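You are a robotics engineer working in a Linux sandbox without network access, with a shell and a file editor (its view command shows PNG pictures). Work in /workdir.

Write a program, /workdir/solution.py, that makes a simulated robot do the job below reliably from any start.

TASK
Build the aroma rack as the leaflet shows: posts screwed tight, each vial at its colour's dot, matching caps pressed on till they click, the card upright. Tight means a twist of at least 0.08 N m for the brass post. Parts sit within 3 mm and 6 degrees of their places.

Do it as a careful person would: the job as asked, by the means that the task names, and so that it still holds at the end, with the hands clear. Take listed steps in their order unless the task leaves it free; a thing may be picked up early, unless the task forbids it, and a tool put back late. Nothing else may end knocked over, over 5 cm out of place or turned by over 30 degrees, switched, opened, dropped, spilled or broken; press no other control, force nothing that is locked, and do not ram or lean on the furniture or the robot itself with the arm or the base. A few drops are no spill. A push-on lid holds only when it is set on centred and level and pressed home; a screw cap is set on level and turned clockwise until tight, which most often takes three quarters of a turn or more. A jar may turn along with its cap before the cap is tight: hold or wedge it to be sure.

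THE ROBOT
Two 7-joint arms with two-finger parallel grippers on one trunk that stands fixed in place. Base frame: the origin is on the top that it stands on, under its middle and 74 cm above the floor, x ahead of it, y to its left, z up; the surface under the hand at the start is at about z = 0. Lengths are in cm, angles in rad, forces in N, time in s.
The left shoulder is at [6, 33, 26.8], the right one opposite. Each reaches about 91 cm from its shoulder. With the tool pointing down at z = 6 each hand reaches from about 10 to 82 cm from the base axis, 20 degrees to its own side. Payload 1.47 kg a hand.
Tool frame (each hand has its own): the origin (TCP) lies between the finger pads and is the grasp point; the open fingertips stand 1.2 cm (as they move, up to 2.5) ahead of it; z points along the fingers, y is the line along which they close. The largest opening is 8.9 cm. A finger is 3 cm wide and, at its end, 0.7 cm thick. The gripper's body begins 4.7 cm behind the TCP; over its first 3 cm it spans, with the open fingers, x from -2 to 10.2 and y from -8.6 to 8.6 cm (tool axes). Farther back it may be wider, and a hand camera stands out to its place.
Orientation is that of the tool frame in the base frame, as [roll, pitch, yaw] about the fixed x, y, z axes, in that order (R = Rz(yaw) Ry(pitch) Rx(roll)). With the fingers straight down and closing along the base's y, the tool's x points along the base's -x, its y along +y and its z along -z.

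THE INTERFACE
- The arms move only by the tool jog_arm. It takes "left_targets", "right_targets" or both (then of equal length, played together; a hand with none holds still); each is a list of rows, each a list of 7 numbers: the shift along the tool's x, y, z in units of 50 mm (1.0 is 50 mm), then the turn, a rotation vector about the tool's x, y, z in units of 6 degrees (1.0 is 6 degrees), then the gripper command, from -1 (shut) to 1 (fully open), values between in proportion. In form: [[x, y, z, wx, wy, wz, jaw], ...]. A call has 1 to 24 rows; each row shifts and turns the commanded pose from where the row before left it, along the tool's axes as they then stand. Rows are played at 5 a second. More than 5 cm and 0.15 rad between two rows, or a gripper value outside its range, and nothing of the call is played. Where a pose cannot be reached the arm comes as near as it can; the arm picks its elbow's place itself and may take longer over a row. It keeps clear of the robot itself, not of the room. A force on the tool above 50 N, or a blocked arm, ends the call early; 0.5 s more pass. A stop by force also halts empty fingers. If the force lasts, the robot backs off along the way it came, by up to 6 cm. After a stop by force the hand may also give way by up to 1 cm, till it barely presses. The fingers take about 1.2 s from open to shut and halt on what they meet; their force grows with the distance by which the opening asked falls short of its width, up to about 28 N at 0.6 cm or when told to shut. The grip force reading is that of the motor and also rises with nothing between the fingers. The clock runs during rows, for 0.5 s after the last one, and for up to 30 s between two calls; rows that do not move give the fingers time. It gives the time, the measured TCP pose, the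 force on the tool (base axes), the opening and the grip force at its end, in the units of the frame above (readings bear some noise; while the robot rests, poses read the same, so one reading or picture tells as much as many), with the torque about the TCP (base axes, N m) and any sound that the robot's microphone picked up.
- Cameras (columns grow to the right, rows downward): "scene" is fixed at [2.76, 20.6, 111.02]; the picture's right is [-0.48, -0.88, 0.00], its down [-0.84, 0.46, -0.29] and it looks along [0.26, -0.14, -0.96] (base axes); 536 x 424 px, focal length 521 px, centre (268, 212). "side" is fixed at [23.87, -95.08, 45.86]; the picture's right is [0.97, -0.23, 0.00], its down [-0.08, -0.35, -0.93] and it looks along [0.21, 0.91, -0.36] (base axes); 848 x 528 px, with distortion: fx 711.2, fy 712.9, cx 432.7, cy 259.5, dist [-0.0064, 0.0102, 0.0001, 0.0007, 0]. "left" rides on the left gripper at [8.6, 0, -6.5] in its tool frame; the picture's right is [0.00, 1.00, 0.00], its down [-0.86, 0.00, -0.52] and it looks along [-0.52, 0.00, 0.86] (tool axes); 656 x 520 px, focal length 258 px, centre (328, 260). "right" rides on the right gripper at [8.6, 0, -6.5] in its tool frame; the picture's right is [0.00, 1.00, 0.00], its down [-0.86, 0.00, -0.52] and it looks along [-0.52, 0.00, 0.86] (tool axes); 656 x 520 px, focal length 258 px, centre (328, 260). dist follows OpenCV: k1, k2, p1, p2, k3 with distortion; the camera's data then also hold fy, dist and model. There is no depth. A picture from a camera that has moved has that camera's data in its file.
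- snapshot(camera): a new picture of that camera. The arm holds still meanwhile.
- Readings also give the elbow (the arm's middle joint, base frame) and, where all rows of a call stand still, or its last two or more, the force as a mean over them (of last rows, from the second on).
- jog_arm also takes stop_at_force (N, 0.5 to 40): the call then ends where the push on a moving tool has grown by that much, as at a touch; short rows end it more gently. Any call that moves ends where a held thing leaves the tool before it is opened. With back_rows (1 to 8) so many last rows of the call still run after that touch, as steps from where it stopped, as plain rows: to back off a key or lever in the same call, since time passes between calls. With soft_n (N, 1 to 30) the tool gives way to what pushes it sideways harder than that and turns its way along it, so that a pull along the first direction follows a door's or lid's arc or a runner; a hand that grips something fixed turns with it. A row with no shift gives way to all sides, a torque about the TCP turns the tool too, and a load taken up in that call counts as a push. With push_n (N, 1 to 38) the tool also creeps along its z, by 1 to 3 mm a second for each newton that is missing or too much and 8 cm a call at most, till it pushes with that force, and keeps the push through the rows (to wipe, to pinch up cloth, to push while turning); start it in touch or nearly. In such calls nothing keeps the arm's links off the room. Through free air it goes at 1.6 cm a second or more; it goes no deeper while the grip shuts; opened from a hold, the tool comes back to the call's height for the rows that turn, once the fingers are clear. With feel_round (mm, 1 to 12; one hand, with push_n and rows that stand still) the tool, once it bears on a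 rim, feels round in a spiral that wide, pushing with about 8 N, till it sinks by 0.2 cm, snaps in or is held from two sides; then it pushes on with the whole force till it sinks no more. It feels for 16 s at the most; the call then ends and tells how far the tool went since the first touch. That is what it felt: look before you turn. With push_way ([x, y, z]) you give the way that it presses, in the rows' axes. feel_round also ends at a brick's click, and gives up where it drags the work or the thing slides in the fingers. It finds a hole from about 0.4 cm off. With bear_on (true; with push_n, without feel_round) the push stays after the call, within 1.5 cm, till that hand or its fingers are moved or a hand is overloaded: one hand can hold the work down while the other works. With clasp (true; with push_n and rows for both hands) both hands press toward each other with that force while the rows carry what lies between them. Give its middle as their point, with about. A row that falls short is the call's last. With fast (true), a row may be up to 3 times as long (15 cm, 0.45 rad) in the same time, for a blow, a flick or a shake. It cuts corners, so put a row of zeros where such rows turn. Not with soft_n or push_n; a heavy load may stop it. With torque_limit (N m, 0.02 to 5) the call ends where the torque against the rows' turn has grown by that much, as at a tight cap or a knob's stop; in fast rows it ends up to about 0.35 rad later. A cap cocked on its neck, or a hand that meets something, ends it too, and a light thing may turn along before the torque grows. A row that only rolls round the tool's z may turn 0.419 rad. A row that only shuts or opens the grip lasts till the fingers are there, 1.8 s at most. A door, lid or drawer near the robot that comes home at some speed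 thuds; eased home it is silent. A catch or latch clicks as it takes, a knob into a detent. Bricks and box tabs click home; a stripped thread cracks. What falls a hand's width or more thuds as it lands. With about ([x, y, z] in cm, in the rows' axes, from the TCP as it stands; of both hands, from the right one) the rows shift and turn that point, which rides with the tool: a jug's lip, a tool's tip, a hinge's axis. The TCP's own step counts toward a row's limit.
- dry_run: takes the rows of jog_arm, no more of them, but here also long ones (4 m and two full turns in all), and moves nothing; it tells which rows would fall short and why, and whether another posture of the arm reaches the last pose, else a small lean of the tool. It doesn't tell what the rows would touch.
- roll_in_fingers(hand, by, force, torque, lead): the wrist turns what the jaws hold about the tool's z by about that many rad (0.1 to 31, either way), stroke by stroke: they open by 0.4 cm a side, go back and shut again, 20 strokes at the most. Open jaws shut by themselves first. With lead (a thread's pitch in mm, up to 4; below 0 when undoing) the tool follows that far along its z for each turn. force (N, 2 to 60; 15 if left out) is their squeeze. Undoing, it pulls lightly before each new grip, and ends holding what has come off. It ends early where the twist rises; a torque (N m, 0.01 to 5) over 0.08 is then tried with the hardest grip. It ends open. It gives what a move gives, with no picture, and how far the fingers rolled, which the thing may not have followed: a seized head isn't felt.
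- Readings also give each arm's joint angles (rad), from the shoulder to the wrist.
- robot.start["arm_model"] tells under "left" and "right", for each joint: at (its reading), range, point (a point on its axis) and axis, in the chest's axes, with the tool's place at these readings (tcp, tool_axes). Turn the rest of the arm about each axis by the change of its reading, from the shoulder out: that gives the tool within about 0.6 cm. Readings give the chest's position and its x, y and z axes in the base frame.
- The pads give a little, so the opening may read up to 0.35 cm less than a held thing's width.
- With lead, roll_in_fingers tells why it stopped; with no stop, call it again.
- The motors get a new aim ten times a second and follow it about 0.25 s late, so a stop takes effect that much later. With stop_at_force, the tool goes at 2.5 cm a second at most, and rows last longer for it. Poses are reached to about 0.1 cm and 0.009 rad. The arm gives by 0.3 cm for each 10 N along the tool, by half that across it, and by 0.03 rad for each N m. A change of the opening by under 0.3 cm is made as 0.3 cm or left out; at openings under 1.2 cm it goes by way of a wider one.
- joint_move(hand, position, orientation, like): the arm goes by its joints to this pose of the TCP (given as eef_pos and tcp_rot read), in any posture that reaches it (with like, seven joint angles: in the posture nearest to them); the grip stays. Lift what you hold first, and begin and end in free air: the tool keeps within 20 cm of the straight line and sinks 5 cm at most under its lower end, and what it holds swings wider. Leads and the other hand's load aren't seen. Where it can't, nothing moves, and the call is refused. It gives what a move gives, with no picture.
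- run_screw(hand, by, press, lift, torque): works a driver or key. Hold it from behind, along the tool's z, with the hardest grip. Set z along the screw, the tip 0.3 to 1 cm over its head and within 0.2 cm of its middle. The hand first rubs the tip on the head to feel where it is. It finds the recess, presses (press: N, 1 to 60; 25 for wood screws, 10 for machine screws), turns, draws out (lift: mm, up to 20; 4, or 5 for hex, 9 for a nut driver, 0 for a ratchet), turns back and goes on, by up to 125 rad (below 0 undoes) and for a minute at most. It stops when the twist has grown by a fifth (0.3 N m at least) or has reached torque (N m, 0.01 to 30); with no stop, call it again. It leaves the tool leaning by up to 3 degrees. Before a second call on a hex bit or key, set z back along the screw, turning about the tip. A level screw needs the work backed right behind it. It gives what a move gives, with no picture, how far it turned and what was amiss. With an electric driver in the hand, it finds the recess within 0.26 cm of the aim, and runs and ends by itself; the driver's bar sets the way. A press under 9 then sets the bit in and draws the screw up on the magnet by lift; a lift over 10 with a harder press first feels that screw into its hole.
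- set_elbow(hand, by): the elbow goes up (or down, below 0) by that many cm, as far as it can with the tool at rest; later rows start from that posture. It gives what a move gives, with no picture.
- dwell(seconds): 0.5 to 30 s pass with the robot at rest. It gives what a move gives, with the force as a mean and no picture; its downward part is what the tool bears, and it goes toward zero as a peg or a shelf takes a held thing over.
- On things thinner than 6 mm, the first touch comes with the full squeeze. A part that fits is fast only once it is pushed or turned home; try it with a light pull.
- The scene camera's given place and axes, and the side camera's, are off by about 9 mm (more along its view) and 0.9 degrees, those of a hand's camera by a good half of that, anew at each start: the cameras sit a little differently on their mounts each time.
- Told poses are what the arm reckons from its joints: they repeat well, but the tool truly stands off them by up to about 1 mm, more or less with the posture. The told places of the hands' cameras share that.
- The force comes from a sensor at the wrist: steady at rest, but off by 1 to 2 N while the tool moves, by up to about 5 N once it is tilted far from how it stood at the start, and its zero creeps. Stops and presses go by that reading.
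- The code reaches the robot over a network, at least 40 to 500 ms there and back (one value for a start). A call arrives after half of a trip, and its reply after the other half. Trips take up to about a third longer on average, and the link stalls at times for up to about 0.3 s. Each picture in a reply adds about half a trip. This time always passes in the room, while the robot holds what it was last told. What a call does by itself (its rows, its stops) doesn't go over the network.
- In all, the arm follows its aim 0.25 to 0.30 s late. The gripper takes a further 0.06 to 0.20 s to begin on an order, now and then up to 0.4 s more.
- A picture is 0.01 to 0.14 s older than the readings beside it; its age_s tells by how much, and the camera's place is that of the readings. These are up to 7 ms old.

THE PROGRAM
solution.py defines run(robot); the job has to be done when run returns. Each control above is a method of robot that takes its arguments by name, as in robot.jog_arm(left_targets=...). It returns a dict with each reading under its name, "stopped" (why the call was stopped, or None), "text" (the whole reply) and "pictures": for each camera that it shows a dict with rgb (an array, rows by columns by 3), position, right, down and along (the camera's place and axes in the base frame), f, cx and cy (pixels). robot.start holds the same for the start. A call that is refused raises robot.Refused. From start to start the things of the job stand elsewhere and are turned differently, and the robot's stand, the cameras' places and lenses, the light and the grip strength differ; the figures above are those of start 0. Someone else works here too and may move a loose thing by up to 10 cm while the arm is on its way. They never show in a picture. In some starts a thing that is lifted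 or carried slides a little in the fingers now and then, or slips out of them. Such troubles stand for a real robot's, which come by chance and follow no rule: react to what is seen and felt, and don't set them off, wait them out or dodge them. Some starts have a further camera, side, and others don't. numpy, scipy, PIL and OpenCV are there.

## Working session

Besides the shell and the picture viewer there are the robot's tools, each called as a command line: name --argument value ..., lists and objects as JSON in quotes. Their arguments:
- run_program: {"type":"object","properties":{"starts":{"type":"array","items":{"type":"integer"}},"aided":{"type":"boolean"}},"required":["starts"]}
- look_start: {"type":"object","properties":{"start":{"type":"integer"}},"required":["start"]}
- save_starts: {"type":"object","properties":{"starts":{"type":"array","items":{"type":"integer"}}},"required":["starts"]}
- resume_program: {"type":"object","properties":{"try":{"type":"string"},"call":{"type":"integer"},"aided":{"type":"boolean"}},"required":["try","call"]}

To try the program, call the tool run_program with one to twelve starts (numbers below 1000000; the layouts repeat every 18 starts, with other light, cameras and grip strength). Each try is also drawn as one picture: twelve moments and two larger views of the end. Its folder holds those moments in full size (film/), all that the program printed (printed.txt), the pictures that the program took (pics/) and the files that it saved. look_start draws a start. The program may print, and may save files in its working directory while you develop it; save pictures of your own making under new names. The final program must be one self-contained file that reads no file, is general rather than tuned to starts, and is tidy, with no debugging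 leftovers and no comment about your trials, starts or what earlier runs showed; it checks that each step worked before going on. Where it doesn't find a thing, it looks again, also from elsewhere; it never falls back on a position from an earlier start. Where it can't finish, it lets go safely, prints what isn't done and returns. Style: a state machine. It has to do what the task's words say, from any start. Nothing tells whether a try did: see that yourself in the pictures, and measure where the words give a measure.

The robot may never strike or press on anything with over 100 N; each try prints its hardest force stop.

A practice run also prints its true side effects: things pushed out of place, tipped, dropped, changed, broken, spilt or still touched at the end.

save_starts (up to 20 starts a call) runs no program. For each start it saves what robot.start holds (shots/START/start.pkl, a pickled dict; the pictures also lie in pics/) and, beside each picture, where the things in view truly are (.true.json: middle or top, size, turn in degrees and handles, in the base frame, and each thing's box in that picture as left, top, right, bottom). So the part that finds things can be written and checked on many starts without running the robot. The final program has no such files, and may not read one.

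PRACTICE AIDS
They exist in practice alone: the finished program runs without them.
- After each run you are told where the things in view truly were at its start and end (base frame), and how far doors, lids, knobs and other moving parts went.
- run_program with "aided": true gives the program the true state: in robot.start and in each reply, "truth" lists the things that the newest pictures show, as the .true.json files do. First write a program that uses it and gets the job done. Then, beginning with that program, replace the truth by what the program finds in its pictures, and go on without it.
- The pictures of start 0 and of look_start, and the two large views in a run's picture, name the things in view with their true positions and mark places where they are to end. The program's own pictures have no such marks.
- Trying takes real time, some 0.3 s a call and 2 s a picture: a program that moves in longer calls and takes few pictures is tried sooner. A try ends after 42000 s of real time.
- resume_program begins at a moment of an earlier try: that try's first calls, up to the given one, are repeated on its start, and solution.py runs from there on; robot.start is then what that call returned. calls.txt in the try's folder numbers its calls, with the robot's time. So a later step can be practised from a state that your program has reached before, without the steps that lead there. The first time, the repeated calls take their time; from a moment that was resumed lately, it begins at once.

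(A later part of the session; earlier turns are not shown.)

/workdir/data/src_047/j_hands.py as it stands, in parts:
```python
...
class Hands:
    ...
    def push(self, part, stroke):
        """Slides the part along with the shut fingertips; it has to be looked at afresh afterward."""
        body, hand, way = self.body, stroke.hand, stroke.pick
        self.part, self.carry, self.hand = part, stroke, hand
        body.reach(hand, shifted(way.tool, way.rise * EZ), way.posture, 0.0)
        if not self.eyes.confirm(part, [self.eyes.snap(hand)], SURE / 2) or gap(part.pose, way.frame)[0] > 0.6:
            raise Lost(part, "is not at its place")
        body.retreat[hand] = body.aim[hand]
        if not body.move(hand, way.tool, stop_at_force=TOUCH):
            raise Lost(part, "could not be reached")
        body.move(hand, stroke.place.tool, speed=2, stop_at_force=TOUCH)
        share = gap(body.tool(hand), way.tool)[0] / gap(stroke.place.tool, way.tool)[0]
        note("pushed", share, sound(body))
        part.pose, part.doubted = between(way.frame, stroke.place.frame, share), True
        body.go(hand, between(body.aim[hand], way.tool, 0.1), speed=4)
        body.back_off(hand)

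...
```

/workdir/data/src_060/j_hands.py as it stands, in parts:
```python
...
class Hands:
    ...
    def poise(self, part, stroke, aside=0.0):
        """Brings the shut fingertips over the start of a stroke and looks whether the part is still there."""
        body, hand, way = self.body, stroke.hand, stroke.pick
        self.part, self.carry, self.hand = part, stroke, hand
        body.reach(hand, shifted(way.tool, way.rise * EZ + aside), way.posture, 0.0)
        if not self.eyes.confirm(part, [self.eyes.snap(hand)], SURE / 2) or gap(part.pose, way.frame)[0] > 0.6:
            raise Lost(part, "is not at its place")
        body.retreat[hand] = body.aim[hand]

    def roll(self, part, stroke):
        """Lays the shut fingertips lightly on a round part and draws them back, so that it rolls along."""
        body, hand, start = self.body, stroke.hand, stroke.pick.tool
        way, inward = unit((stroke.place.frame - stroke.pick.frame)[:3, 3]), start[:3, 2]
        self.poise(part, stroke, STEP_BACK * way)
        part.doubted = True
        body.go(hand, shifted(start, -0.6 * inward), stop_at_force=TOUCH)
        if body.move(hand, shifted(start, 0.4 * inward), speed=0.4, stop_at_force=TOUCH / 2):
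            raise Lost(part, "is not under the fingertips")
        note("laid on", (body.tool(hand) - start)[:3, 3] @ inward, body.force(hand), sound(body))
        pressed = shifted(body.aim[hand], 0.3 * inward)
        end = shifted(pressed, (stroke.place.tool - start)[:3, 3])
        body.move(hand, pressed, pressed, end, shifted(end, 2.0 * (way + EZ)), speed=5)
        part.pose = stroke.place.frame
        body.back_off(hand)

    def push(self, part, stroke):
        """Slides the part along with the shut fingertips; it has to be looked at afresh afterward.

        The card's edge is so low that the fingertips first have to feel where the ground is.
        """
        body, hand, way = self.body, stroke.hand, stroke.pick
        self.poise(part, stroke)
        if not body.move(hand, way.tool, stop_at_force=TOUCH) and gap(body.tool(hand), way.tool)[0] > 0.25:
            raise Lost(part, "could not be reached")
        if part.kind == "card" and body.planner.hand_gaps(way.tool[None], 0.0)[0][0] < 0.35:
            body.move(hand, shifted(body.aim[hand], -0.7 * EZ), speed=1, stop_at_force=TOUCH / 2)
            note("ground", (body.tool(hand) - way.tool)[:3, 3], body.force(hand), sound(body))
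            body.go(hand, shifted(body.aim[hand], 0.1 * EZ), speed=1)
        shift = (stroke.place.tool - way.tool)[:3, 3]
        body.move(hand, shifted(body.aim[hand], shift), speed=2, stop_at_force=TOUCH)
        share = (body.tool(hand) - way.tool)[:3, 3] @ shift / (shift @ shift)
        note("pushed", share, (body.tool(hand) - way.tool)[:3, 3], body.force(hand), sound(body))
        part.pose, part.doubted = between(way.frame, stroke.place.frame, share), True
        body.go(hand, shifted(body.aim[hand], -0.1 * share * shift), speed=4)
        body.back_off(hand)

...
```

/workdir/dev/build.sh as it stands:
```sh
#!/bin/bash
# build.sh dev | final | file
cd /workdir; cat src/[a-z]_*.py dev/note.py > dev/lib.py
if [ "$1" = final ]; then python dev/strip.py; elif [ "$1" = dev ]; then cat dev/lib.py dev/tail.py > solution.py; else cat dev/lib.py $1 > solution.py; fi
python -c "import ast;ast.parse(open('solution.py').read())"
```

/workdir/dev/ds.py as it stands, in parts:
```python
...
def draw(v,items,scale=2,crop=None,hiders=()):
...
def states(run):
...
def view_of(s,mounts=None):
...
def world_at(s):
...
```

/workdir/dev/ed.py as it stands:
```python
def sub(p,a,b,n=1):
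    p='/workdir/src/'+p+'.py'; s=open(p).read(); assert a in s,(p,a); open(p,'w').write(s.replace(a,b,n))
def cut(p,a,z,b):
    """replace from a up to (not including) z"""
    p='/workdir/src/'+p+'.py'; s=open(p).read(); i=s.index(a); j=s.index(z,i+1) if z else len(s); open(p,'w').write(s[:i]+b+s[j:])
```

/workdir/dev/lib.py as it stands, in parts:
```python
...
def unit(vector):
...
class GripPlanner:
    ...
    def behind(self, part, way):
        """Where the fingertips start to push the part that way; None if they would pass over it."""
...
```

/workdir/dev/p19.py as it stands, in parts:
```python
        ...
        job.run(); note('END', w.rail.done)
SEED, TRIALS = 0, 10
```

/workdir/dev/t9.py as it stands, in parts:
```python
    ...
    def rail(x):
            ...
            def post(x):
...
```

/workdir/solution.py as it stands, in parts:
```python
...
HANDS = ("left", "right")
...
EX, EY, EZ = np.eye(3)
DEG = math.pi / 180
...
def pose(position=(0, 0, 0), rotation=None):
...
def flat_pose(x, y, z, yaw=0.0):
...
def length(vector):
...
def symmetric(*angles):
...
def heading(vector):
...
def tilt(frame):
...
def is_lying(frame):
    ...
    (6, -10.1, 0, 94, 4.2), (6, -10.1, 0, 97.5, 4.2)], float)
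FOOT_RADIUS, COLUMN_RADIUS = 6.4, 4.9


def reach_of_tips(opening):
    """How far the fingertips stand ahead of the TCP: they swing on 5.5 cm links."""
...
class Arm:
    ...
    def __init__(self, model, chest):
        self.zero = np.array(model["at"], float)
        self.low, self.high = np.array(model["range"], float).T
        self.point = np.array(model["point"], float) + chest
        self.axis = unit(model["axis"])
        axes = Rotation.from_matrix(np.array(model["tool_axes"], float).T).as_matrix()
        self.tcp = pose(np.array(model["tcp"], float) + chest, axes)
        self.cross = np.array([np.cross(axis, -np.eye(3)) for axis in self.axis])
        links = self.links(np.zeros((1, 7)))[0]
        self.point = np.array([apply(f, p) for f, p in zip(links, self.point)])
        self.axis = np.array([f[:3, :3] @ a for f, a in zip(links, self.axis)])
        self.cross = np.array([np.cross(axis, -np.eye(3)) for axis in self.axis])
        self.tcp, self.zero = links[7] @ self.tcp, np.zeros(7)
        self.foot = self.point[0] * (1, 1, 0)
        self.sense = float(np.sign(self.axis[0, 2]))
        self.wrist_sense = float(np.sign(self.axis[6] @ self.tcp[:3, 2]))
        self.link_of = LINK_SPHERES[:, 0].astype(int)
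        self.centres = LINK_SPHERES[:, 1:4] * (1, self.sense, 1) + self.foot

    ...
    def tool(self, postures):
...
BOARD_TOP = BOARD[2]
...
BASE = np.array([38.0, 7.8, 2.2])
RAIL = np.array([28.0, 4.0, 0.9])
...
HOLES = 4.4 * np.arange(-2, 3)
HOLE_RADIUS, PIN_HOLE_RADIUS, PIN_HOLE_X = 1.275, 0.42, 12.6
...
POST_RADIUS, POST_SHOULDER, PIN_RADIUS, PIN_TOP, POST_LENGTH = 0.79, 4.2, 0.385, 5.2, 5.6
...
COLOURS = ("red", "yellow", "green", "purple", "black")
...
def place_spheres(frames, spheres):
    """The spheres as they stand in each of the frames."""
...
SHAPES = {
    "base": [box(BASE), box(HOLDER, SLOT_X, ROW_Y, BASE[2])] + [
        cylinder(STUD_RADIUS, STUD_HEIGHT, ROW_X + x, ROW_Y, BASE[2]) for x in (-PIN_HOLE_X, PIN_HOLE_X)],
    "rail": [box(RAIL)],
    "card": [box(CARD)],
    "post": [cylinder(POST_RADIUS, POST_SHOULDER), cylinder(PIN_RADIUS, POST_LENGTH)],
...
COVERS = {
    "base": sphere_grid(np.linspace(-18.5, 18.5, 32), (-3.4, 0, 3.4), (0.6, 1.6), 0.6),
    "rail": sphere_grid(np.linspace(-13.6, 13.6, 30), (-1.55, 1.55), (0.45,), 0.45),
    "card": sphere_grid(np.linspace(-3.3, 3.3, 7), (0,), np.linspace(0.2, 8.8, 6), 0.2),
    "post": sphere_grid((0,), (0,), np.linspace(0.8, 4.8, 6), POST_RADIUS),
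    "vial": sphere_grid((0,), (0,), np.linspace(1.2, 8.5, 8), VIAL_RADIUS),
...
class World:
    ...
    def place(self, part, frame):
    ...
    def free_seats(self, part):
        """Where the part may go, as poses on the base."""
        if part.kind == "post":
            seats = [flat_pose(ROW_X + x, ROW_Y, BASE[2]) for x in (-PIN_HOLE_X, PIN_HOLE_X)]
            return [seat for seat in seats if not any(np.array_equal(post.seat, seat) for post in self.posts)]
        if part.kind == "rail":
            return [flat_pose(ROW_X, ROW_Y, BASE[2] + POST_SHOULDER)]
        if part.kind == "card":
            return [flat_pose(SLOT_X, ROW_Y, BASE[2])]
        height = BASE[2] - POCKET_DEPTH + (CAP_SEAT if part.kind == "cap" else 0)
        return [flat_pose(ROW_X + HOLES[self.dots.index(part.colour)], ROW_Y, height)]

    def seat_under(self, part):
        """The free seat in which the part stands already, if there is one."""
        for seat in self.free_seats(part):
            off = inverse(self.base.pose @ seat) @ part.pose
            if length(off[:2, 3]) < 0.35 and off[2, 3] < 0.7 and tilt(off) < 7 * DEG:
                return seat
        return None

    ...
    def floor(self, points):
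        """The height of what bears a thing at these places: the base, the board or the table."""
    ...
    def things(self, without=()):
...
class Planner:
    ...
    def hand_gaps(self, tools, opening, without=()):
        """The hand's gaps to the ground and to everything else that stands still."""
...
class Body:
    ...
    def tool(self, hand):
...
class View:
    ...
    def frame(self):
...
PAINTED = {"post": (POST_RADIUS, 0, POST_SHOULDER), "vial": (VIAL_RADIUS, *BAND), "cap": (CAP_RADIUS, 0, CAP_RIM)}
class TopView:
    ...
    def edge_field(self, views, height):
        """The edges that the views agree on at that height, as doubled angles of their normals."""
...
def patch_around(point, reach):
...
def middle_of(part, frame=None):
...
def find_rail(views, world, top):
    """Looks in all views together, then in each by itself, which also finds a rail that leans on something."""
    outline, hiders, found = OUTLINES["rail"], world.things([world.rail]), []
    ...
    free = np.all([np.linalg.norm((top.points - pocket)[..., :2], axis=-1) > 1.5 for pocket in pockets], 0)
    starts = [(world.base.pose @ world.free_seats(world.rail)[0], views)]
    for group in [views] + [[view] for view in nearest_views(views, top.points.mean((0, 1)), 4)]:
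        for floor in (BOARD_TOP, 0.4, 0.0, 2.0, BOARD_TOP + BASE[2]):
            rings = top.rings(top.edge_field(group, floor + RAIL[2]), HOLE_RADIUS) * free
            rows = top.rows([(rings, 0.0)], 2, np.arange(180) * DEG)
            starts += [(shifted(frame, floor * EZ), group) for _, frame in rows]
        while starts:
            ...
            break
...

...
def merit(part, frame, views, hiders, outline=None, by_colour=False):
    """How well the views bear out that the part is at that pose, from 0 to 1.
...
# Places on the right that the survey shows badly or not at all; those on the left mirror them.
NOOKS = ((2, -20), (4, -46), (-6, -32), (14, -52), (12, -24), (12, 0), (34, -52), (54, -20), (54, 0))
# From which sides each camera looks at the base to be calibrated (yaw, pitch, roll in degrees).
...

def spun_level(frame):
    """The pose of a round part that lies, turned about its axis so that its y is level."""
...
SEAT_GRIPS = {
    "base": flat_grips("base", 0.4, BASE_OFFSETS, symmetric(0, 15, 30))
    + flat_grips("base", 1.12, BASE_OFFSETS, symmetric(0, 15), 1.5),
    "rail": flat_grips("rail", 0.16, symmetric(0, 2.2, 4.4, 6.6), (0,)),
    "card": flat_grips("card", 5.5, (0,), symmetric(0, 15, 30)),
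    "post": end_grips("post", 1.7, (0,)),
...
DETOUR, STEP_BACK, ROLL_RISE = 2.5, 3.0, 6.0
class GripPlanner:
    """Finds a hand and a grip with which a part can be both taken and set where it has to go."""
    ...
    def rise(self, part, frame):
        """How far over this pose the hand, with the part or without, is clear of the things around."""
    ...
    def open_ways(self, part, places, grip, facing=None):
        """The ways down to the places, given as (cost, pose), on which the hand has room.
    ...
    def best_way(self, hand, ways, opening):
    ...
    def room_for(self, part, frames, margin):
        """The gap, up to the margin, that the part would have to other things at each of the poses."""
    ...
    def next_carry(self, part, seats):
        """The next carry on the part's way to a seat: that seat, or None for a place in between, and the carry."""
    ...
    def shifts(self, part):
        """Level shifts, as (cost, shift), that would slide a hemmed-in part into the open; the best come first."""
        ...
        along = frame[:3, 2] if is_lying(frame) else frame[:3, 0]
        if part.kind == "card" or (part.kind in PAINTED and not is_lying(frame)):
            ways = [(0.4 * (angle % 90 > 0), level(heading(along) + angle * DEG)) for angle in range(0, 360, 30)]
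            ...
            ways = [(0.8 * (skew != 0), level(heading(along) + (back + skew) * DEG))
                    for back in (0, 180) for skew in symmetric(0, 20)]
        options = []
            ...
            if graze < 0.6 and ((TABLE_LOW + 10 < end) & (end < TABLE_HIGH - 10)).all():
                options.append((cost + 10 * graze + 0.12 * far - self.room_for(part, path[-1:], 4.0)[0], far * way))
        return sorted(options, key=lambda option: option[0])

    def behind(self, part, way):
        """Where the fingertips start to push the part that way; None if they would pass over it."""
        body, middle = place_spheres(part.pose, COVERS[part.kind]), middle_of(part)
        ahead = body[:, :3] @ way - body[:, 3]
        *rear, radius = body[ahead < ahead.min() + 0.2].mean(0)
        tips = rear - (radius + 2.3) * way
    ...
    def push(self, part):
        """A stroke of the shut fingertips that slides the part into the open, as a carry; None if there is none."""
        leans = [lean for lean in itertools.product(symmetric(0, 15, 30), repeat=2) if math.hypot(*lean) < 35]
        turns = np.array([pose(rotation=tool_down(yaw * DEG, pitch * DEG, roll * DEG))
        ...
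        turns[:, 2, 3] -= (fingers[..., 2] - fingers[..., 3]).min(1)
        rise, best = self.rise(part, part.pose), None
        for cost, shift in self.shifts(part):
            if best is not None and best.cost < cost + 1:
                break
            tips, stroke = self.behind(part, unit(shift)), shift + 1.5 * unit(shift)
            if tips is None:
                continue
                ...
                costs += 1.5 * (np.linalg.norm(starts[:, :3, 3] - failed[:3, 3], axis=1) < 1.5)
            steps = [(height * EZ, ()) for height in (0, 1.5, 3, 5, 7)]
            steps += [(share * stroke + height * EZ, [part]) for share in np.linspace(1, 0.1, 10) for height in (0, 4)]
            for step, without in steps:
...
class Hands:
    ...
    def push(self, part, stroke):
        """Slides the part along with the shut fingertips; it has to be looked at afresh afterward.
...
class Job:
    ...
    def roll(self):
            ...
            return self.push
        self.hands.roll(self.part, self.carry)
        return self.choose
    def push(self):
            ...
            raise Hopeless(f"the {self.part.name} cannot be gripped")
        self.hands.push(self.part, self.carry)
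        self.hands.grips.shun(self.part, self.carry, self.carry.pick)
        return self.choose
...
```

```bash
cd /workdir/dev && python - <<'EOF'
from ed import *
sub('b_arm','''FOOT_RADIUS, COLUMN_RADIUS = 6.4, 4.9
''','''FOOT_RADIUS, COLUMN_RADIUS = 6.4, 4.9
# A shoulder turns no farther than this, which keeps the arm out of the unseen room behind the robot.
SHOULDER_TURN = 2.3
''')
sub('b_arm','''        self.point = np.array(model["point"], float) + chest
''','''        self.low[0], self.high[0] = -SHOULDER_TURN, SHOULDER_TURN
        self.point = np.array(model["point"], float) + chest
''')
sub('h_eyes','(4, -46), (-6, -32), ','(4, -46), ')
sub('c_world','''            if length(off[:2, 3]) < 0.35 and off[2, 3] < 0.7 and tilt(off) < 7 * DEG:''','''            higher_end = off[2, 3] + SHAPES[part.kind][0].half[0] * abs(off[2, 0])
            if length(off[:2, 3]) < 0.35 and higher_end < 0.75 and tilt(off) < 7 * DEG:''')
sub('g_find','''        for floor in (BOARD_TOP, 0.4, 0.0, 2.0, BOARD_TOP + BASE[2]):
            rings = top.rings(top.edge_field(group, floor + RAIL[2]), HOLE_RADIUS) * free
''','''        for floor in [BOARD_TOP, 0.4, 0.0, 2.0, BOARD_TOP + BASE[2], *aloft]:
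            rings = top.rings(top.edge_field(group, floor + RAIL[2]), HOLE_RADIUS) * (free | (floor in aloft))
''')
sub('g_find','''    starts = [(world.base.pose @ world.free_seats(world.rail)[0], views)]
''','''    starts = [(world.base.pose @ world.free_seats(world.rail)[0], views)]
    aloft = BOARD_TOP + BASE[2] + POST_LENGTH * np.arange(1, 5) / 4 if any(post.done for post in world.posts) else []
''')
EOF
cd .. && dev/build.sh dev > /dev/null; cp data/final_060.py solution.py; cd dev; cat > t_rail2.py <<'EOF'
from ds import *
S=states('063')
def test(ns):
    w,pl=world_at(S[ns[-1]]); w.rail.pose=None; w.rail.seat=None
    for p in w.posts: p.done=True
    views=[view_of(S[n]) for n in ns]
    t=[x for n in ns for x in (S[n]['truth'] or []) if 'rail' in x['name']][-1]
    t0=time.time(); f=find_rail(views,w,patch_around(np.array([20,-3,1.5]),30))
    print(ns,'true',t['centre'],t['yaw'],t['tilt'],'found',None if f is None else (middle_of(w.rail,f),round(heading(f[:3,0])/DEG,1),round(tilt(f)/DEG,1),round(merit(w.rail,f,views,w.things([w.rail])),2)),round(time.time()-t0,1))
    return w,pl,f
for ns in ([29,30],[48,49],[59,60],[59,60,61],[103,104],[171,172],[191,192]): test(ns)
w,pl=world_at(S[318]); print(w.rail.pose)
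g=GripPlanner(pl); w.dots=list(COLOURS)
print(g.next_carry(w.rail,w.free_seats(w.rail)))
for gr in SEAT_GRIPS['rail']:
    ways=g.open_ways(w.rail,[(0.0,w.rail.pose)],gr)
    T=(w.rail.pose@gr.tool)[None]
    print(gr.tool[:3,3],gr.opening,len(ways),[x[0].round(2) for x in pl.hand_gaps(T,gr.opening,[w.rail])],[g.best_way(h,ways,gr.opening).cost for h in HANDS] if ways else '')
EOF
python t_rail2.py
```

```text
[29, 30] true [9.6, -3.2, 0.5] 93.0 0 found (array([ 9.73, -3.21,  0.45]), 92.8, 0.0, np.float64(0.9)) 0.9
[48, 49] true [19.7, -2.8, 7.8] 90.0 0 found (array([19.74, -2.81,  7.81]), 89.6, 0.1, np.float64(0.9)) 0.8
[59, 60] true [19.7, -2.8, 9.2] 87.0 0 found (array([19.76, -2.83,  9.22]), 87.1, 0.0, np.float64(0.91)) 0.8
[59, 60, 61] true [19.7, -2.8, 9.2] 87.0 0 found (array([19.76, -2.85,  9.22]), 87.1, 0.1, np.float64(0.89)) 1.2
[103, 104] true [19.7, -2.8, 9.2] 87.0 0 found (array([19.78, -2.83,  9.23]), 87.2, 0.6, np.float64(0.89)) 0.8
[171, 172] true [19.7, -2.8, 9.2] 87.0 0 found (array([19.79, -2.84,  9.21]), 87.2, 0.2, np.float64(0.86)) 0.8
[191, 192] true [19.7, -2.8, 9.2] 87.0 0 found (array([19.79, -2.85,  9.22]), 87.2, 0.6, np.float64(0.89)) 0.8
[[ 0.01 -1.   -0.   11.62]
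 [ 1.    0.01  0.   -0.99]
 [-0.   -0.    1.    0.03]
 [ 0.    0.    0.    1.  ]]
(None, None)
[0.   0.   2.54] 5.6 0 [np.float64(-0.48), np.float64(-1.98)] 
[0.   0.   2.54] 4.6 0 [np.float64(-0.64), np.float64(-1.98)] 
[0.   0.   2.54] 5.6 0 [np.float64(-0.48), np.float64(-1.98)] 
[0.   0.   2.54] 4.6 0 [np.float64(-0.64), np.float64(-1.98)] 
[2.2  0.   2.54] 5.6 0 [np.float64(-0.48), np.float64(-1.95)] 
[2.2  0.   2.54] 4.6 0 [np.float64(-0.64), np.float64(-1.95)] 
[2.2  0.   2.54] 5.6 0 [np.float64(-0.48), np.float64(-1.95)] 
[2.2  0.   2.54] 4.6 0 [np.float64(-0.64), np.float64(-1.95)] 
[-2.2   0.    2.54] 5.6 0 [np.float64(-0.48), np.float64(-2.0)] 
[-2.2   0.    2.54] 4.6 0 [np.float64(-0.64), np.float64(-2.0)] 
[-2.2   0.    2.54] 5.6 0 [np.float64(-0.48), np.float64(-2.0)] 
[-2.2   0.    2.54] 4.6 0 [np.float64(-0.64), np.float64(-2.0)] 
[4.4  0.   2.54] 5.6 0 [np.float64(-0.49), np.float64(-1.92)] 
[4.4  0.   2.54] 4.6 0 [np.float64(-0.64), np.float64(-1.92)] 
[4.4  0.   2.54] 5.6 0 [np.float64(-0.49), np.float64(-1.92)] 
[4.4  0.   2.54] 4.6 0 [np.float64(-0.64), np.float64(-1.92)] 
[-4.4   0.    2.54] 5.6 0 [np.float64(-0.48), np.float64(-1.19)] 
[-4.4   0.    2.54] 4.6 0 [np.float64(-0.64), np.float64(-1.19)] 
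[-4.4   0.    2.54] 5.6 0 [np.float64(-0.48), np.float64(-1.19)] 
[-4.4   0.    2.54] 4.6 0 [np.float64(-0.64), np.float64(-1.19)] 
[6.6  0.   2.54] 5.6 0 [np.float64(-0.49), np.float64(-0.91)] 
[6.6  0.   2.54] 4.6 0 [np.float64(-0.64), np.float64(-0.91)] 
[6.6  0.   2.54] 5.6 0 [np.float64(-0.49), np.float64(-0.91)] 
[6.6  0.   2.54] 4.6 0 [np.float64(-0.64), np.float64(-0.91)] 
[-6.6   0.    2.54] 5.6 0 [np.float64(-0.48), np.float64(-0.06)] 
[-6.6   0.    2.54] 4.6 0 [np.float64(-0.62), np.float64(0.44)] 
[-6.6   0.    2.54] 5.6 0 [np.float64(-0.48), np.float64(-0.06)] 
[-6.6   0.    2.54] 4.6 0 [np.float64(-0.62), np.float64(0.44)] 
```

```bash
cd /workdir && d=$(ls -d runs/063*); awk '{n=substr($1,2)+0; if (n>=1180 || (n>=97 && n<=130)) print}' $d/log.txt | grep 'rail\|pushed' | cut -c1-200; cd dev; python - <<'EOF'
from ds import *
S=states('063')
for n in list(range(29,37))+list(range(296,319)):
    t=[x for x in (S[n]['truth'] or []) if 'rail' in x['name']]
    print(n,[(x['centre'],x['yaw'],x['tilt']) for x in t])
EOF
```

```text
[97 787s p28] TROUBLE put_back the rail has slipped out of the fingers 
[110 807s p32] PUSH rail right -1.02 [ 0.19 -4.    0.  ] 
[117 821s p33] confirm rail 0.71 [ 0.01 -0.02  0.  ] | err [ 0.09 -0.01 -0.04] tilt 0 est 0.0
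[119 831s p33] pushed 1.01 [ 0.38 -5.53  0.05] [-0.2  0.4  0.2] right joints allow a turn about the tool's z of: [5.411, -1.92] 
[129 848s p35] confirm rail 0.87 [-0.25  0.28  0.  ] | err [ 0.02 -0.03 -0.04] tilt 0 est 0.0
[129 848s p35] PLAN rail seat left 2.73 0.90 0.61 11.53 
[1184 3093s p297] PUSH rail left 1.12 [-2.16  6.66  0.  ] 
[1190 3109s p298] confirm rail 0.94 [0.17 4.33 0.02] | err [ 0.09 -0.08  0.08] tilt 16 est 15.9
[1190 3109s p298] TROUBLE push the rail is not at its place 
[1197 3121s p300] confirm rail 0.94 [-0.03  0.09  0.02] | err [0.06 0.01 0.1 ] tilt 16 est 15.8
[1197 3121s p300] PUSH rail right 3.19 [0.14 4.   0.  ] 
[1204 3138s p301] confirm rail 0.96 [-0.01  0.02  0.01] | err [0.05 0.02 0.1 ] tilt 16 est 15.9
[1206 3147s p301] pushed 0.77 [0.22 4.26 0.08] [-0.9 -0.5  1. ] right joints allow a turn about the tool's z of: [0.698, -5.585] | hardest press of base, trunk or arm so far: 47 N | stops so far: 5, t
[1215 3162s p303] confirm rail 0.92 [-0.28  0.97 -0.05] | err [-0.01 -0.03  0.05] tilt 16 est 15.4
[1215 3162s p303] PUSH rail right 0.63 [-2.59 -6.5   0.  ] 
[1219 3173s p304] confirm rail 0.95 [-0.   -0.01  0.02] | err [-0.01 -0.04  0.07] tilt 16 est 15.4
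[1221 3184s p304] pushed 1.01 [-3.22 -7.97 -0.02] [-0.3 -0.2  0.8] right joints allow a turn about the tool's z of: [1.396, -5.585] | hardest press of base, trunk or arm so far: 47 N | stops so far: 5
[1231 3201s p306] confirm rail 0.15 [0.12 0.09 0.04] | err [-1.31 -3.31  0.69] tilt 0 est 15.8
[1231 3201s p306] PUSH rail right 1.22 [ 0.02 -4.    0.  ] 
[1235 3213s p307] confirm rail 0.94 [-0.02 -0.    0.  ] | err [ 0.02 -0.03 -0.05] tilt 0 est 0.0
[1237 3223s p307] pushed 1.00 [ 0.04 -5.48 -0.03] [-0.6 -0.2  0.7] right joints allow a turn about the tool's z of: [5.585, -1.92] | hardest press of base, trunk or arm so far: 47 N | stops so far: 5,
[1246 3238s p309] confirm rail 0.86 [-0.14  0.21  0.01] | err [ 0.03 -0.01 -0.04] tilt 0 est 0.0
[1246 3238s p309] PUSH rail left 1.29 [0.02 4.   0.  ] 
[1254 3256s p310] confirm rail 0.94 [ 0.09 -0.01  0.  ] | err [ 0.12 -0.02 -0.04] tilt 0 est 0.0
[1256 3266s p310] pushed 1.01 [0.06 5.53 0.06] [0.1 0.6 0. ] left joints allow a turn about the tool's z of: [2.269, -5.585] | hardest press of base, trunk or arm so far: 47 N | stops so far: 5, the h
[1265 3281s p312] confirm rail 0.91 [ 0.02 -0.16  0.01] | err [ 0.06 -0.04 -0.04] tilt 0 est 0.0
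[1265 3281s p312] PUSH rail left 2.29 [0.03 4.   0.  ] 
[1269 3289s p313] confirm rail 0.94 [0.02 0.01 0.  ] | err [ 0.08 -0.04 -0.03] tilt 0 est 0.0
[1271 3299s p313] pushed 1.00 [ 0.02  5.51 -0.06] [-0.1 -0.3 -1.3] left joints allow a turn about the tool's z of: [4.887, -2.094] | hardest press of base, trunk or arm so far: 47 N | stops so far: 5,
[1280 3315s p315] confirm rail 0.90 [-0.02  0.53  0.01] | err [ 0.07 -0.   -0.02] tilt 0 est 0.0
[1280 3315s p315] PUSH rail right 1.51 [-0.05 -4.    0.  ] 
[1287 3331s p316] confirm rail 0.94 [ 0.   -0.02  0.  ] | err [ 0.07 -0.02 -0.02] tilt 0 est 0.0
[1289 3342s p316] pushed 1.00 [-0.01 -5.48 -0.  ] [-0.4  0.1  0.5] right joints allow a turn about the tool's z of: [5.585, -1.92] | hardest press of base, trunk or arm so far: 47 N | stops so far: 5,
[1298 3357s p318] confirm rail 0.93 [-0.1   0.23  0.  ] | err [ 0.02  0.04 -0.02] tilt 0 est 0.0
[1298 3357s p318] TROUBLE choose the rail could not be fitted 
29 [([9.6, -3.2, 0.5], 93.0, 0)]
30 [([9.6, -3.2, 0.5], 93.0, 0)]
31 [([9.6, -3.2, 0.5], 93.0, 0)]
32 [([9.6, -3.2, 0.5], 93.0, 0)]
33 [([9.6, -3.2, 0.5], 93.0, 0)]
34 [([9.6, -6.9, 0.5], 92.0, 0)]
35 [([9.6, -6.9, 0.5], 92.0, 0)]
36 [([9.6, -6.9, 0.5], 92.0, 0)]
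296 [([13.0, -2.5, 1.1], 88.0, 16)]
297 [([13.0, -2.5, 1.1], 88.0, 16)]
298 [([13.0, -2.5, 1.1], 88.0, 16)]
299 [([13.0, -2.5, 1.1], 88.0, 16)]
300 [([13.0, -2.5, 1.1], 88.0, 16)]
301 [([13.0, -2.5, 1.1], 88.0, 16)]
302 [([12.9, 1.6, 1.1], 88.0, 16)]
303 [([12.9, 1.6, 1.1], 88.0, 16)]
304 [([12.9, 1.6, 1.1], 88.0, 16)]
305 [([11.7, -1.6, 0.5], 90.0, 0)]
306 [([11.7, -1.6, 0.5], 90.0, 0)]
307 [([11.7, -1.6, 0.5], 90.0, 0)]
308 [([11.6, -5.4, 0.5], 90.0, 0)]
309 [([11.6, -5.4, 0.5], 90.0, 0)]
310 [([11.6, -5.4, 0.5], 90.0, 0)]
311 [([11.6, -1.5, 0.5], 90.0, 0)]
312 [([11.6, -1.5, 0.5], 90.0, 0)]
313 [([11.6, -1.5, 0.5], 90.0, 0)]
314 [([11.6, 3.0, 0.5], 89.0, 0)]
315 [([11.6, 3.0, 0.5], 89.0, 0)]
316 [([11.6, 3.0, 0.5], 89.0, 0)]
317 [([11.5, -0.8, 0.5], 89.0, 0)]
318 [([11.5, -0.8, 0.5], 89.0, 0)]
```

```bash
cd /workdir/dev && python - <<'EOF'
from ed import *
sub('i_grip','''                options.append((cost + 10 * graze + 0.12 * far - self.room_for(part, path[-1:], 4.0)[0], far * way))
        return sorted(options, key=lambda option: option[0])
''','''                cost += 10 * graze + 0.12 * far + 3 * (part is world.rail and not self.frees_rail(path[-1]))
                options.append((cost - self.room_for(part, path[-1:], 4.0)[0], far * way))
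        return sorted(options, key=lambda option: option[0])

    def frees_rail(self, frame):
        """Whether the fingers would get around the rail if it lay flat at this place."""
        flat = flat_pose(*frame[:2, 3], float(self.world.floor(frame[:3, 3])), heading(frame[:3, 0]))
        return any(self.open_ways(self.world.rail, [(0.0, flat)], grip) for grip in SEAT_GRIPS["rail"])
''')
EOF
cd .. && dev/build.sh dev > /dev/null; cp data/final_060.py solution.py; cd dev; python - <<'EOF'
from ds import *
S=states('063')
for n in (32,300,303,307,313,318):
    w,pl=world_at(S[n]); g=GripPlanner(pl); t=time.time()
    print(n,w.rail.pose[:3,3],[(round(c,1),s.round(1).tolist()) for c,s in g.shifts(w.rail)[:4]],round(time.time()-t,1))
    c=g.push(w.rail); print('   ->',None if c is None else (c.hand,round(c.cost,2),(c.place.frame-w.rail.pose)[:3,3]),round(time.time()-t,1))
EOF
```

```text
32 [ 9.73 -3.21  0.  ] [(np.float64(-1.9), [0.2, -4.0, 0.0]), (np.float64(-1.5), [0.3, -7.0, 0.0]), (np.float64(-1.5), [-0.3, 7.0, 0.0]), (np.float64(-1.0), [-0.5, 11.0, 0.0])] 0.4
   -> ('right', np.float64(-1.07), array([ 0.19, -4.  ,  0.  ])) 1.2
300 [13.21 -2.58  0.75] [(np.float64(-1.1), [-2.6, -6.5, 0.0]), (np.float64(-0.1), [-3.5, 10.4, 0.0]), (np.float64(2.2), [-2.2, 6.6, 0.0]), (np.float64(2.3), [-4.1, -10.2, 0.0])] 0.6
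   -> ('left', np.float64(4.29), array([0.12, 4.  , 0.  ])) 2.4
303 [13.3   0.6   0.76] [(np.float64(-1.0), [-2.6, -6.5, 0.0]), (np.float64(-0.1), [-4.1, -10.2, 0.0]), (np.float64(0.3), [-3.4, 10.5, 0.0]), (np.float64(2.1), [-2.2, 6.7, 0.0])] 0.6
   -> ('right', np.float64(4.18), array([-0.14, -4.  ,  0.  ])) 1.8
307 [11.74 -1.63  0.  ] [(np.float64(-1.8), [-1.4, -3.8, 0.0]), (np.float64(-0.5), [-2.4, -6.6, 0.0]), (np.float64(-0.5), [-2.4, 6.6, 0.0]), (np.float64(1.1), [-1.4, 3.8, 0.0])] 0.5
   -> ('left', np.float64(2.12), array([-0.02,  4.  ,  0.  ])) 1.5
313 [11.66 -1.54  0.01] [(np.float64(-1.8), [-1.4, -3.7, 0.0]), (np.float64(-0.4), [-2.4, -6.6, 0.0]), (np.float64(-0.4), [-2.3, 6.6, 0.0]), (np.float64(1.2), [-1.3, 3.8, 0.0])] 0.5
   -> ('right', np.float64(2.0), array([-0.03, -4.  ,  0.  ])) 1.5
318 [11.62 -0.99  0.03] [(np.float64(-1.8), [-1.4, -3.7, 0.0]), (np.float64(-1.8), [-1.3, 3.8, 0.0]), (np.float64(-0.4), [-2.5, -6.5, 0.0]), (np.float64(-0.4), [-2.3, 6.6, 0.0])] 0.5
   -> ('right', np.float64(1.99), array([-0.05, -4.  ,  0.  ])) 1.5
```

```bash
cd /workdir/dev; python - <<'EOF'
from ds import *
S=states('063')
for n in (303,307,318):
    w,pl=world_at(S[n]); g=GripPlanner(pl)
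    sh=g.shifts(w.rail)
    for c,s in sh[:6]:
        g.shifts=lambda p,c=c,s=s:[(c,s)]
        r=g.push(w.rail)
        print(n,round(c,1),s.round(1),g.behind(w.rail,unit(s)),None if r is None else (r.hand,round(r.cost,2),r.pick.posture))
print(S[304]['q']['right'], S[304]['poses']['rail'][:3,3])
EOF
```

```text
303 -1.0 [-2.6 -6.5  0. ] [16.18 16.68  1.41] None
303 -0.1 [ -4.1 -10.2   0. ] [16.18 16.68  1.41] None
303 0.3 [-3.4 10.5  0. ] [ 15.02 -15.66   1.18] None
303 2.1 [-2.2  6.7  0. ] [ 15.02 -15.66   1.18] None
303 2.7 [-1.5 -3.7  0. ] [16.18 16.68  1.41] ('right', np.float64(5.13), array([ 1.61,  0.22,  0.  ,  2.07, -0.72,  0.99,  0.94]))
303 2.8 [-1.2  3.8  0. ] [ 15.02 -15.66   1.18] None
307 -1.8 [-1.4 -3.8  0. ] None None
307 -0.5 [-2.4 -6.6  0. ] None None
307 -0.5 [-2.4  6.6  0. ] None None
307 1.1 [-1.4  3.8  0. ] None None
307 1.3 [-3.8 10.3  0. ] None None
307 1.6 [ -3.7 -10.4   0. ] None None
318 -1.8 [-1.4 -3.7  0. ] None None
318 -1.8 [-1.3  3.8  0. ] None None
318 -0.4 [-2.5 -6.5  0. ] None None
318 -0.4 [-2.3  6.6  0. ] None None
318 1.4 [ -3.9 -10.3   0. ] None None
318 1.4 [-3.6 10.4  0. ] None None
[ 1.34  0.24  0.04  1.98 -0.01  0.92  1.77] [13.01  1.57  0.71]
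```

```bash
cd /workdir/dev && python - <<'EOF'
from ed import *
sub('i_grip','body[ahead < ahead.min() + 0.2].mean(0)','body[ahead < ahead.min() + (1.2 if part.kind == "rail" else 0.2)].mean(0)')
EOF
cd .. && dev/build.sh dev > /dev/null; cp data/final_060.py solution.py; cd dev; python - <<'EOF'
from ds import *
S=states('063')
for n in (32,300,303,307,310,313,316,318):
    w,pl=world_at(S[n]); g=GripPlanner(pl); t=time.time()
    c=g.push(w.rail); print(n,w.rail.pose[:3,3],'   ->',None if c is None else (c.hand,round(c.cost,2),(c.place.frame-w.rail.pose)[:3,3],c.pick.tool[:3,3]),round(time.time()-t,1))
EOF
```

```text
32 [ 9.73 -3.21  0.  ]    -> ('right', np.float64(-0.99), array([ 0.19, -4.  ,  0.  ]), array([ 9.53, 13.31,  3.06])) 0.8
300 [13.21 -2.58  0.75]    -> ('left', np.float64(2.7), array([-2.2 ,  6.64,  0.  ]), array([ 14.06, -18.48,   3.6 ])) 1.1
303 [13.3   0.6   0.76]    -> ('right', np.float64(-0.45), array([-2.63, -6.49,  0.  ]), array([15.41, 16.99,  3.67])) 0.9
307 [11.74 -1.63  0.  ]    -> ('left', np.float64(2.11), array([-0.02,  4.  ,  0.  ]), array([ 11.82, -17.51,   2.7 ])) 1.6
310 [11.63 -5.41  0.01]    -> ('left', np.float64(2.18), array([0.02, 4.  , 0.  ]), array([ 11.55, -20.66,   2.77])) 1.6
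313 [11.66 -1.54  0.01]    -> ('right', np.float64(2.12), array([-0.03, -4.  ,  0.  ]), array([12.39, 14.96,  3.06])) 1.8
316 [11.67  3.    0.03]    -> ('right', np.float64(2.01), array([-0.05, -4.  ,  0.  ]), array([12.47, 18.87,  2.99])) 1.6
318 [11.62 -0.99  0.03]    -> ('left', np.float64(0.11), array([-1.32,  3.77,  0.  ]), array([ 12.03, -16.95,   3.06])) 1.0
```

```bash
cd /workdir/dev && python - <<'EOF'
from ed import *
sub('i_grip','for back in (0, 180) for skew in symmetric(0, 20)]','for back in (0, 180) for skew in symmetric(0, 11, 20)]')
EOF
cd .. && dev/build.sh dev > /dev/null; cp data/final_060.py solution.py; cd dev; python - <<'EOF'
from ds import *
S=states('063')
for n in (32,300,303,307,310,313,316,318):
    w,pl=world_at(S[n]); g=GripPlanner(pl); t=time.time()
    c=g.push(w.rail); print(n,w.rail.pose[:3,3],'   ->',None if c is None else (c.hand,round(c.cost,2),(c.place.frame-w.rail.pose)[:3,3],c.pick.tool[:3,3]),round(time.time()-t,1))
EOF
cd ..; sed -i 's/^SEED, TRIALS = 0, 10/SEED, TRIALS = 0, 12/' dev/p19.py; dev/build.sh dev/p19.py
```

```text
32 [ 9.73 -3.21  0.  ]    -> ('right', np.float64(-0.99), array([ 0.19, -4.  ,  0.  ]), array([ 9.53, 13.31,  3.06])) 1.2
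300 [13.21 -2.58  0.75]    -> ('left', np.float64(2.7), array([-2.2 ,  6.64,  0.  ]), array([ 14.06, -18.48,   3.6 ])) 1.4
303 [13.3   0.6   0.76]    -> ('right', np.float64(-0.45), array([-2.63, -6.49,  0.  ]), array([15.41, 16.99,  3.67])) 1.2
307 [11.74 -1.63  0.  ]    -> ('right', np.float64(0.68), array([-1.3 , -6.88,  0.  ]), array([13.1 , 15.14,  3.06])) 1.5
310 [11.63 -5.41  0.01]    -> ('right', np.float64(0.37), array([-0.78, -3.92,  0.  ]), array([13.14, 11.35,  3.06])) 0.9
313 [11.66 -1.54  0.01]    -> ('right', np.float64(2.12), array([-0.03, -4.  ,  0.  ]), array([12.39, 14.96,  3.06])) 2.5
316 [11.67  3.    0.03]    -> ('right', np.float64(0.31), array([-0.81, -3.92,  0.  ]), array([11.74, 18.59,  3.11])) 1.5
318 [11.62 -0.99  0.03]    -> ('left', np.float64(0.11), array([-1.32,  3.77,  0.  ]), array([ 12.03, -16.95,   3.06])) 1.6
```

resume_program --try "060_start516" --call 216 --aided true

```text
start 516: the program ran to its end; ended at 1264 s after 381 calls; force stops 0; side effects: none; picture: runs/064_start516/film.png
truly, at the start (base frame, cm): aroma rack base middle [19.5, -6.9, 2.6], turned -90.0 degrees; holed rail middle [38.2, -13.7, 1.4], turned 110.0 degrees; cherry vial middle [27.3, 18.1, 5.8], turned -90.0 degrees; lemon vial middle [24.3, 25.1, 5.8], turned -90.0 degrees; mint vial middle [34.3, 18.2, 5.8], turned -90.0 degrees; violet vial middle [17.3, 25.1, 5.8], turned -90.0 degrees; pepper vial middle [31.3, 25.1, 5.8], turned -90.0 degrees; key card middle [39.4, -34.8, 5.4], turned -90.0 degrees; brass post middle [9.8, 13.9, 0.8], turned 61.0 degrees; brass post middle [19.2, -35.0, 1.7], turned -34.0 degrees; red vial cap middle [24.8, -41.5, 1.8], turned -176.0 degrees; yellow vial cap middle [27.1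, -23.0, 1.8], turned -81.0 degrees; green vial cap middle [34.7, -40.1, 1.8], turned -2.0 degrees; purple vial cap middle [34.8, -34.5, 1.8], turned 9.0 degrees; black vial cap middle [17.4, -38.9, 1.8], turned -90.0 degrees; beige work board middle [29.8, -6.9, 1.6], turned -90.0 degrees
truly, at the end (base frame, cm): aroma rack base middle [19.4, -6.8, 2.6], turned -90.0 degrees; holed rail middle [26.9, 1.0, 1.4], turned 90.0 degrees; cherry vial middle [27.3, 18.1, 5.8], turned -90.0 degrees; lemon vial middle [24.3, 25.1, 5.8], turned -90.0 degrees; mint vial middle [34.3, 18.2, 5.8], turned -90.0 degrees; violet vial middle [17.3, 25.1, 5.8], turned -90.0 degrees; pepper vial middle [31.3, 25.1, 5.8], turned -90.0 degrees; key card middle [39.4, -34.8, 5.4], turned -90.0 degrees; brass post middle [19.7, -15.4, 5.9], turned 144.0 degrees; brass post middle [19.8, 9.8, 5.9], turned 142.0 degrees; red vial cap middle [24.8, -41.5, 1.8], turned -176.0 degrees; yellow vial cap middle [27.1, -23.0, 1.8], turned -81.0 degrees; green vial cap middle [34.7, -40.1, 1.8], turned -2.0 degrees; purple vial cap middle [34.8, -34.5, 1.8], turned 9.0 degrees; black vial cap middle [17.4, -38.9, 1.8], turned -90.0 degrees
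Not done (the rail cannot be gripped): rail, red vial, yellow vial, green vial, purple vial, black vial, red cap, yellow cap, green cap, purple cap, black cap, card.
```

```bash
cd /workdir && cp data/final_060.py solution.py; d=$(ls -d runs/064*); grep -E 'DROP|END|TROUBLE|HARNESS|PUSH|REVISIT|detect rail|PLAN' $d/log.txt | cut -c1-200
```

```text
[80 729s p24] PLAN rail seat left 0.55 0.00 0.27 6.00 
[106 796s p32] END 
[125 827s p36] DROP 0.00 [19.66 -2.87 13.43] [([19.8, -2.8, 7.8], 90.0, 0, [7.3, 8.2])] 
[125 827s p36] TROUBLE put_back the rail has slipped out of the fingers 
[137 846s p40] REVISIT rail 
[149 869s p43] END True 
[169 902s p47] DROP 0.03 [20.46 -2.78 12.94] [([20.5, -2.8, 8.4], 87.0, 9, [7.1, 9.8])] 
[169 902s p47] TROUBLE put_back the rail has slipped out of the fingers 
[181 921s p51] PLAN rail seat left 1.35 0.00 1.07 6.00 
[208 966s p59] END True 
[227 1000s p63] DROP 0.28 [24.83 -1.09 12.95] [([25.1, -0.5, 2.9], 100.0, 20, [0.9, 4.9])] 
[227 1000s p63] TROUBLE put_back the rail has slipped out of the fingers 
[240 1020s p67] PLAN rail seat left 2.88 0.00 2.60 9.02 
[267 1069s p75] END True 
[286 1101s p79] DROP 0.03 [20.41 -2.79 13.65] [([20.1, -2.7, 8.5], 92.0, 5, [7.2, 9.8])] 
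[286 1101s p79] TROUBLE put_back the rail has slipped out of the fingers 
[298 1120s p83] PLAN rail seat left 0.89 0.00 0.61 6.00 
[324 1166s p91] END True 
[343 1200s p95] DROP 0.29 [24.78 -3.47 13.22] [([26.5, -3.9, 1.4], 88.0, 0, [0.9, 1.8])] 
[343 1200s p95] TROUBLE put_back the rail has slipped out of the fingers 
[355 1219s p99] PUSH rail left 0.33 [1.49 3.71 0.  ] 
[372 1256s p102] TROUBLE push the rail cannot be gripped 
[374 1264s p102] END False 
```

```bash
cd /workdir/dev && python - <<'EOF'
from ed import *
sub('i_grip','body[ahead < ahead.min() + (1.2 if part.kind == "rail" else 0.2)].mean(0)','body[ahead < ahead.min() + 0.2].mean(0)')
sub('i_grip','symmetric(0, 11, 20)]','symmetric(0, 20)]')
sub('i_grip','''        if part.kind == "card" or (part.kind in PAINTED and not is_lying(frame)):''','''        if part.kind not in PAINTED or not is_lying(frame):''')
sub('i_grip','''        body, middle = place_spheres(part.pose, COVERS[part.kind]), middle_of(part)
''','''        body = place_spheres(part.pose, COVERS[part.kind])
''')
sub('i_grip','''        if part.kind == "card":
            tips = middle + (tips - middle) @ way * way
''','')
sub('i_grip','''def spun_level(frame):''','''def top_of(part):
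    """A solid spot near the middle of the upper face of the rail or the card; None unless it lies about flat."""
    if part.kind in PAINTED:
        return None
    axis, aside = (2, HOLES[3] / 2) if part.kind == "rail" else (1, 0.0)
    up = part.pose[:3, axis] * np.sign(part.pose[2, axis])
    return middle_of(part) + SHAPES[part.kind][0].half[axis] * up + aside * part.pose[:3, 0] if up[2] > 0.88 else None


def spun_level(frame):''')
sub('i_grip','''        """A stroke of the shut fingertips that slides the part into the open, as a carry; None if there is none."""
''','''        """A stroke of the shut fingertips, on top of a flat part or else behind it, that slides it into the open."""
''')
sub('i_grip','''        rise, best = self.rise(part, part.pose), None
''','''        rise, top, best = self.rise(part, part.pose), top_of(part), None
''')
sub('i_grip','''            tips, stroke = self.behind(part, unit(shift)), shift + 1.5 * unit(shift)
''','''            tips, stroke = (self.behind(part, unit(shift)), shift + 1.5 * unit(shift)) if top is None else (top, shift)
''')
sub('i_grip','''            steps = [(height * EZ, ()) for height in (0, 1.5, 3, 5, 7)]
''','''            steps = [(height * EZ, () if top is None else [part]) for height in (0, 1.5, 3, 5, 7)]
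''')
cut('j_hands','''    def roll(self, part, stroke):''','''        body, hand, start''','''    def draw(self, part, stroke):
        """Lays the shut fingertips lightly on the part and draws them along, so that it rolls or slides with them."""
''')
sub('j_hands','''self.poise(part, stroke, STEP_BACK * way)''','''self.poise(part, stroke, STEP_BACK * way * (part.kind in PAINTED))''')
cut('j_hands','''        """Slides the part along with the shut fingertips; it has''','''        body, hand, way = self.body, stroke.hand, stroke.pick
        self.poise(part, stroke)''','''        """Slides the part along with the shut fingertips; it has to be looked at afresh afterward."""
''')
cut('j_hands','''        if part.kind == "card" and body.planner.hand_gaps''','''        shift = (stroke.place.tool - way.tool)''','')
sub('z_job','self.hands.roll(self.part, self.carry)','self.hands.draw(self.part, self.carry)')
sub('z_job','''        self.hands.push(self.part, self.carry)
''','''        slide = self.hands.push if top_of(self.part) is None else self.hands.draw
        slide(self.part, self.carry)
''')
EOF
cd .. && dev/build.sh dev > /dev/null; cp data/final_060.py solution.py; sed -n '/def draw/,/def withdraw/p' src/j_hands.py; cd dev; python - <<'EOF'
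from ds import *
for run,ns in (('063',(32,300,303,307,310,313,316,318)),('064',(99,102))):
  S=states(run)
  for n in ns:
    w,pl=world_at(S[n]); g=GripPlanner(pl); t=time.time()
    c=g.push(w.rail); print(n,w.rail.pose[:3,3],'   ->',None if c is None else (c.hand,round(c.cost,2),(c.place.frame-w.rail.pose)[:3,3],c.pick.tool[:3,3],c.pick.tool[:3,2]),round(time.time()-t,1))
EOF
tail -25 ../runs/064*/calls.txt | head -12
```

```text
    def draw(self, part, stroke):
        """Lays the shut fingertips lightly on the part and draws them along, so that it rolls or slides with them."""
        body, hand, start = self.body, stroke.hand, stroke.pick.tool
        way, inward = unit((stroke.place.frame - stroke.pick.frame)[:3, 3]), start[:3, 2]
        self.poise(part, stroke, STEP_BACK * way * (part.kind in PAINTED))
        part.doubted = True
        body.go(hand, shifted(start, -0.6 * inward), stop_at_force=TOUCH)
        if body.move(hand, shifted(start, 0.4 * inward), speed=0.4, stop_at_force=TOUCH / 2):
            raise Lost(part, "is not under the fingertips")
        note("laid on", (body.tool(hand) - start)[:3, 3] @ inward, body.force(hand), sound(body))
        pressed = shifted(body.aim[hand], 0.3 * inward)
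        end = shifted(pressed, (stroke.place.tool - start)[:3, 3])
        body.move(hand, pressed, pressed, end, shifted(end, 2.0 * (way + EZ)), speed=5)
        part.pose = stroke.place.frame
        body.back_off(hand)

    def push(self, part, stroke):
        """Slides the part along with the shut fingertips; it has to be looked at afresh afterward."""
        body, hand, way = self.body, stroke.hand, stroke.pick
        self.poise(part, stroke)
        if not body.move(hand, way.tool, stop_at_force=TOUCH) and gap(body.tool(hand), way.tool)[0] > 0.25:
            raise Lost(part, "could not be reached")
        shift = (stroke.place.tool - way.tool)[:3, 3]
        body.move(hand, shifted(body.aim[hand], shift), speed=2, stop_at_force=TOUCH)
        share = (body.tool(hand) - way.tool)[:3, 3] @ shift / (shift @ shift)
        note("pushed", share, (body.tool(hand) - way.tool)[:3, 3], body.force(hand), sound(body))
        part.pose, part.doubted = between(way.frame, stroke.place.frame, share), True
        body.go(hand, shifted(body.aim[hand], -0.1 * share * shift), speed=4)
        body.back_off(hand)

    def withdraw(self):
32 [ 9.73 -3.21  0.  ]    -> None 1.7
300 [13.21 -2.58  0.75]    -> ('right', np.float64(-0.03), array([-3.32,  6.16,  0.  ]), array([13.76,  0.73,  4.5 ]), array([-0.3 , -0.46, -0.84])) 1.4
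303 [13.3   0.6   0.76]    -> ('right', np.float64(-0.0), array([-3.28,  6.18,  0.  ]), array([13.77,  3.83,  4.48]), array([-0.27, -0.42, -0.87])) 1.5
307 [11.74 -1.63  0.  ]    -> ('right', np.float64(2.36), array([-3.53,  6.05,  0.  ]), array([12.8 ,  1.35,  3.6 ]), array([-0.44, -0.32, -0.84])) 1.7
310 [11.63 -5.41  0.01]    -> ('right', np.float64(-0.03), array([-2.02, -3.45,  0.  ]), array([12.84, -3.21,  3.73]), array([-0.5 ,  0.  , -0.87])) 0.9
313 [11.66 -1.54  0.01]    -> ('right', np.float64(2.37), array([-3.45,  6.09,  0.  ]), array([12.76,  1.43,  3.61]), array([-0.45, -0.32, -0.84])) 1.4
316 [11.67  3.    0.03]    -> ('right', np.float64(-0.61), array([-1.96,  3.49,  0.  ]), array([12.4 ,  6.32,  3.81]), array([-0.29, -0.46, -0.84])) 1.0
318 [11.62 -0.99  0.03]    -> ('right', np.float64(2.37), array([-3.43,  6.1 ,  0.  ]), array([12.73,  1.98,  3.62]), array([-0.45, -0.32, -0.84])) 1.3
99 [26.49 -3.94  0.9 ]    -> ('right', np.float64(-3.07), array([ 4.  , -0.13,  0.  ]), array([26.57, -1.74,  4.22]), array([ 0.,  0., -1.])) 0.7
102 [28.02 -0.22  0.91]    -> ('right', np.float64(-2.85), array([ 1.89, -3.53,  0.  ]), array([28.09,  1.98,  4.22]), array([ 0.,  0., -1.])) 0.6
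573 1212.3 s joint_move
574 1213.5 s jog_arm
575 1213.8 s snapshot
576 1217.6 s joint_move
577 1218.9 s jog_arm
578 1219.2 s snapshot
579 1222.2 s joint_move
580 1225.5 s joint_move
581 1227.6 s jog_arm
582 1229.6 s joint_move
583 1232.3 s joint_move
584 1234.3 s jog_arm
```

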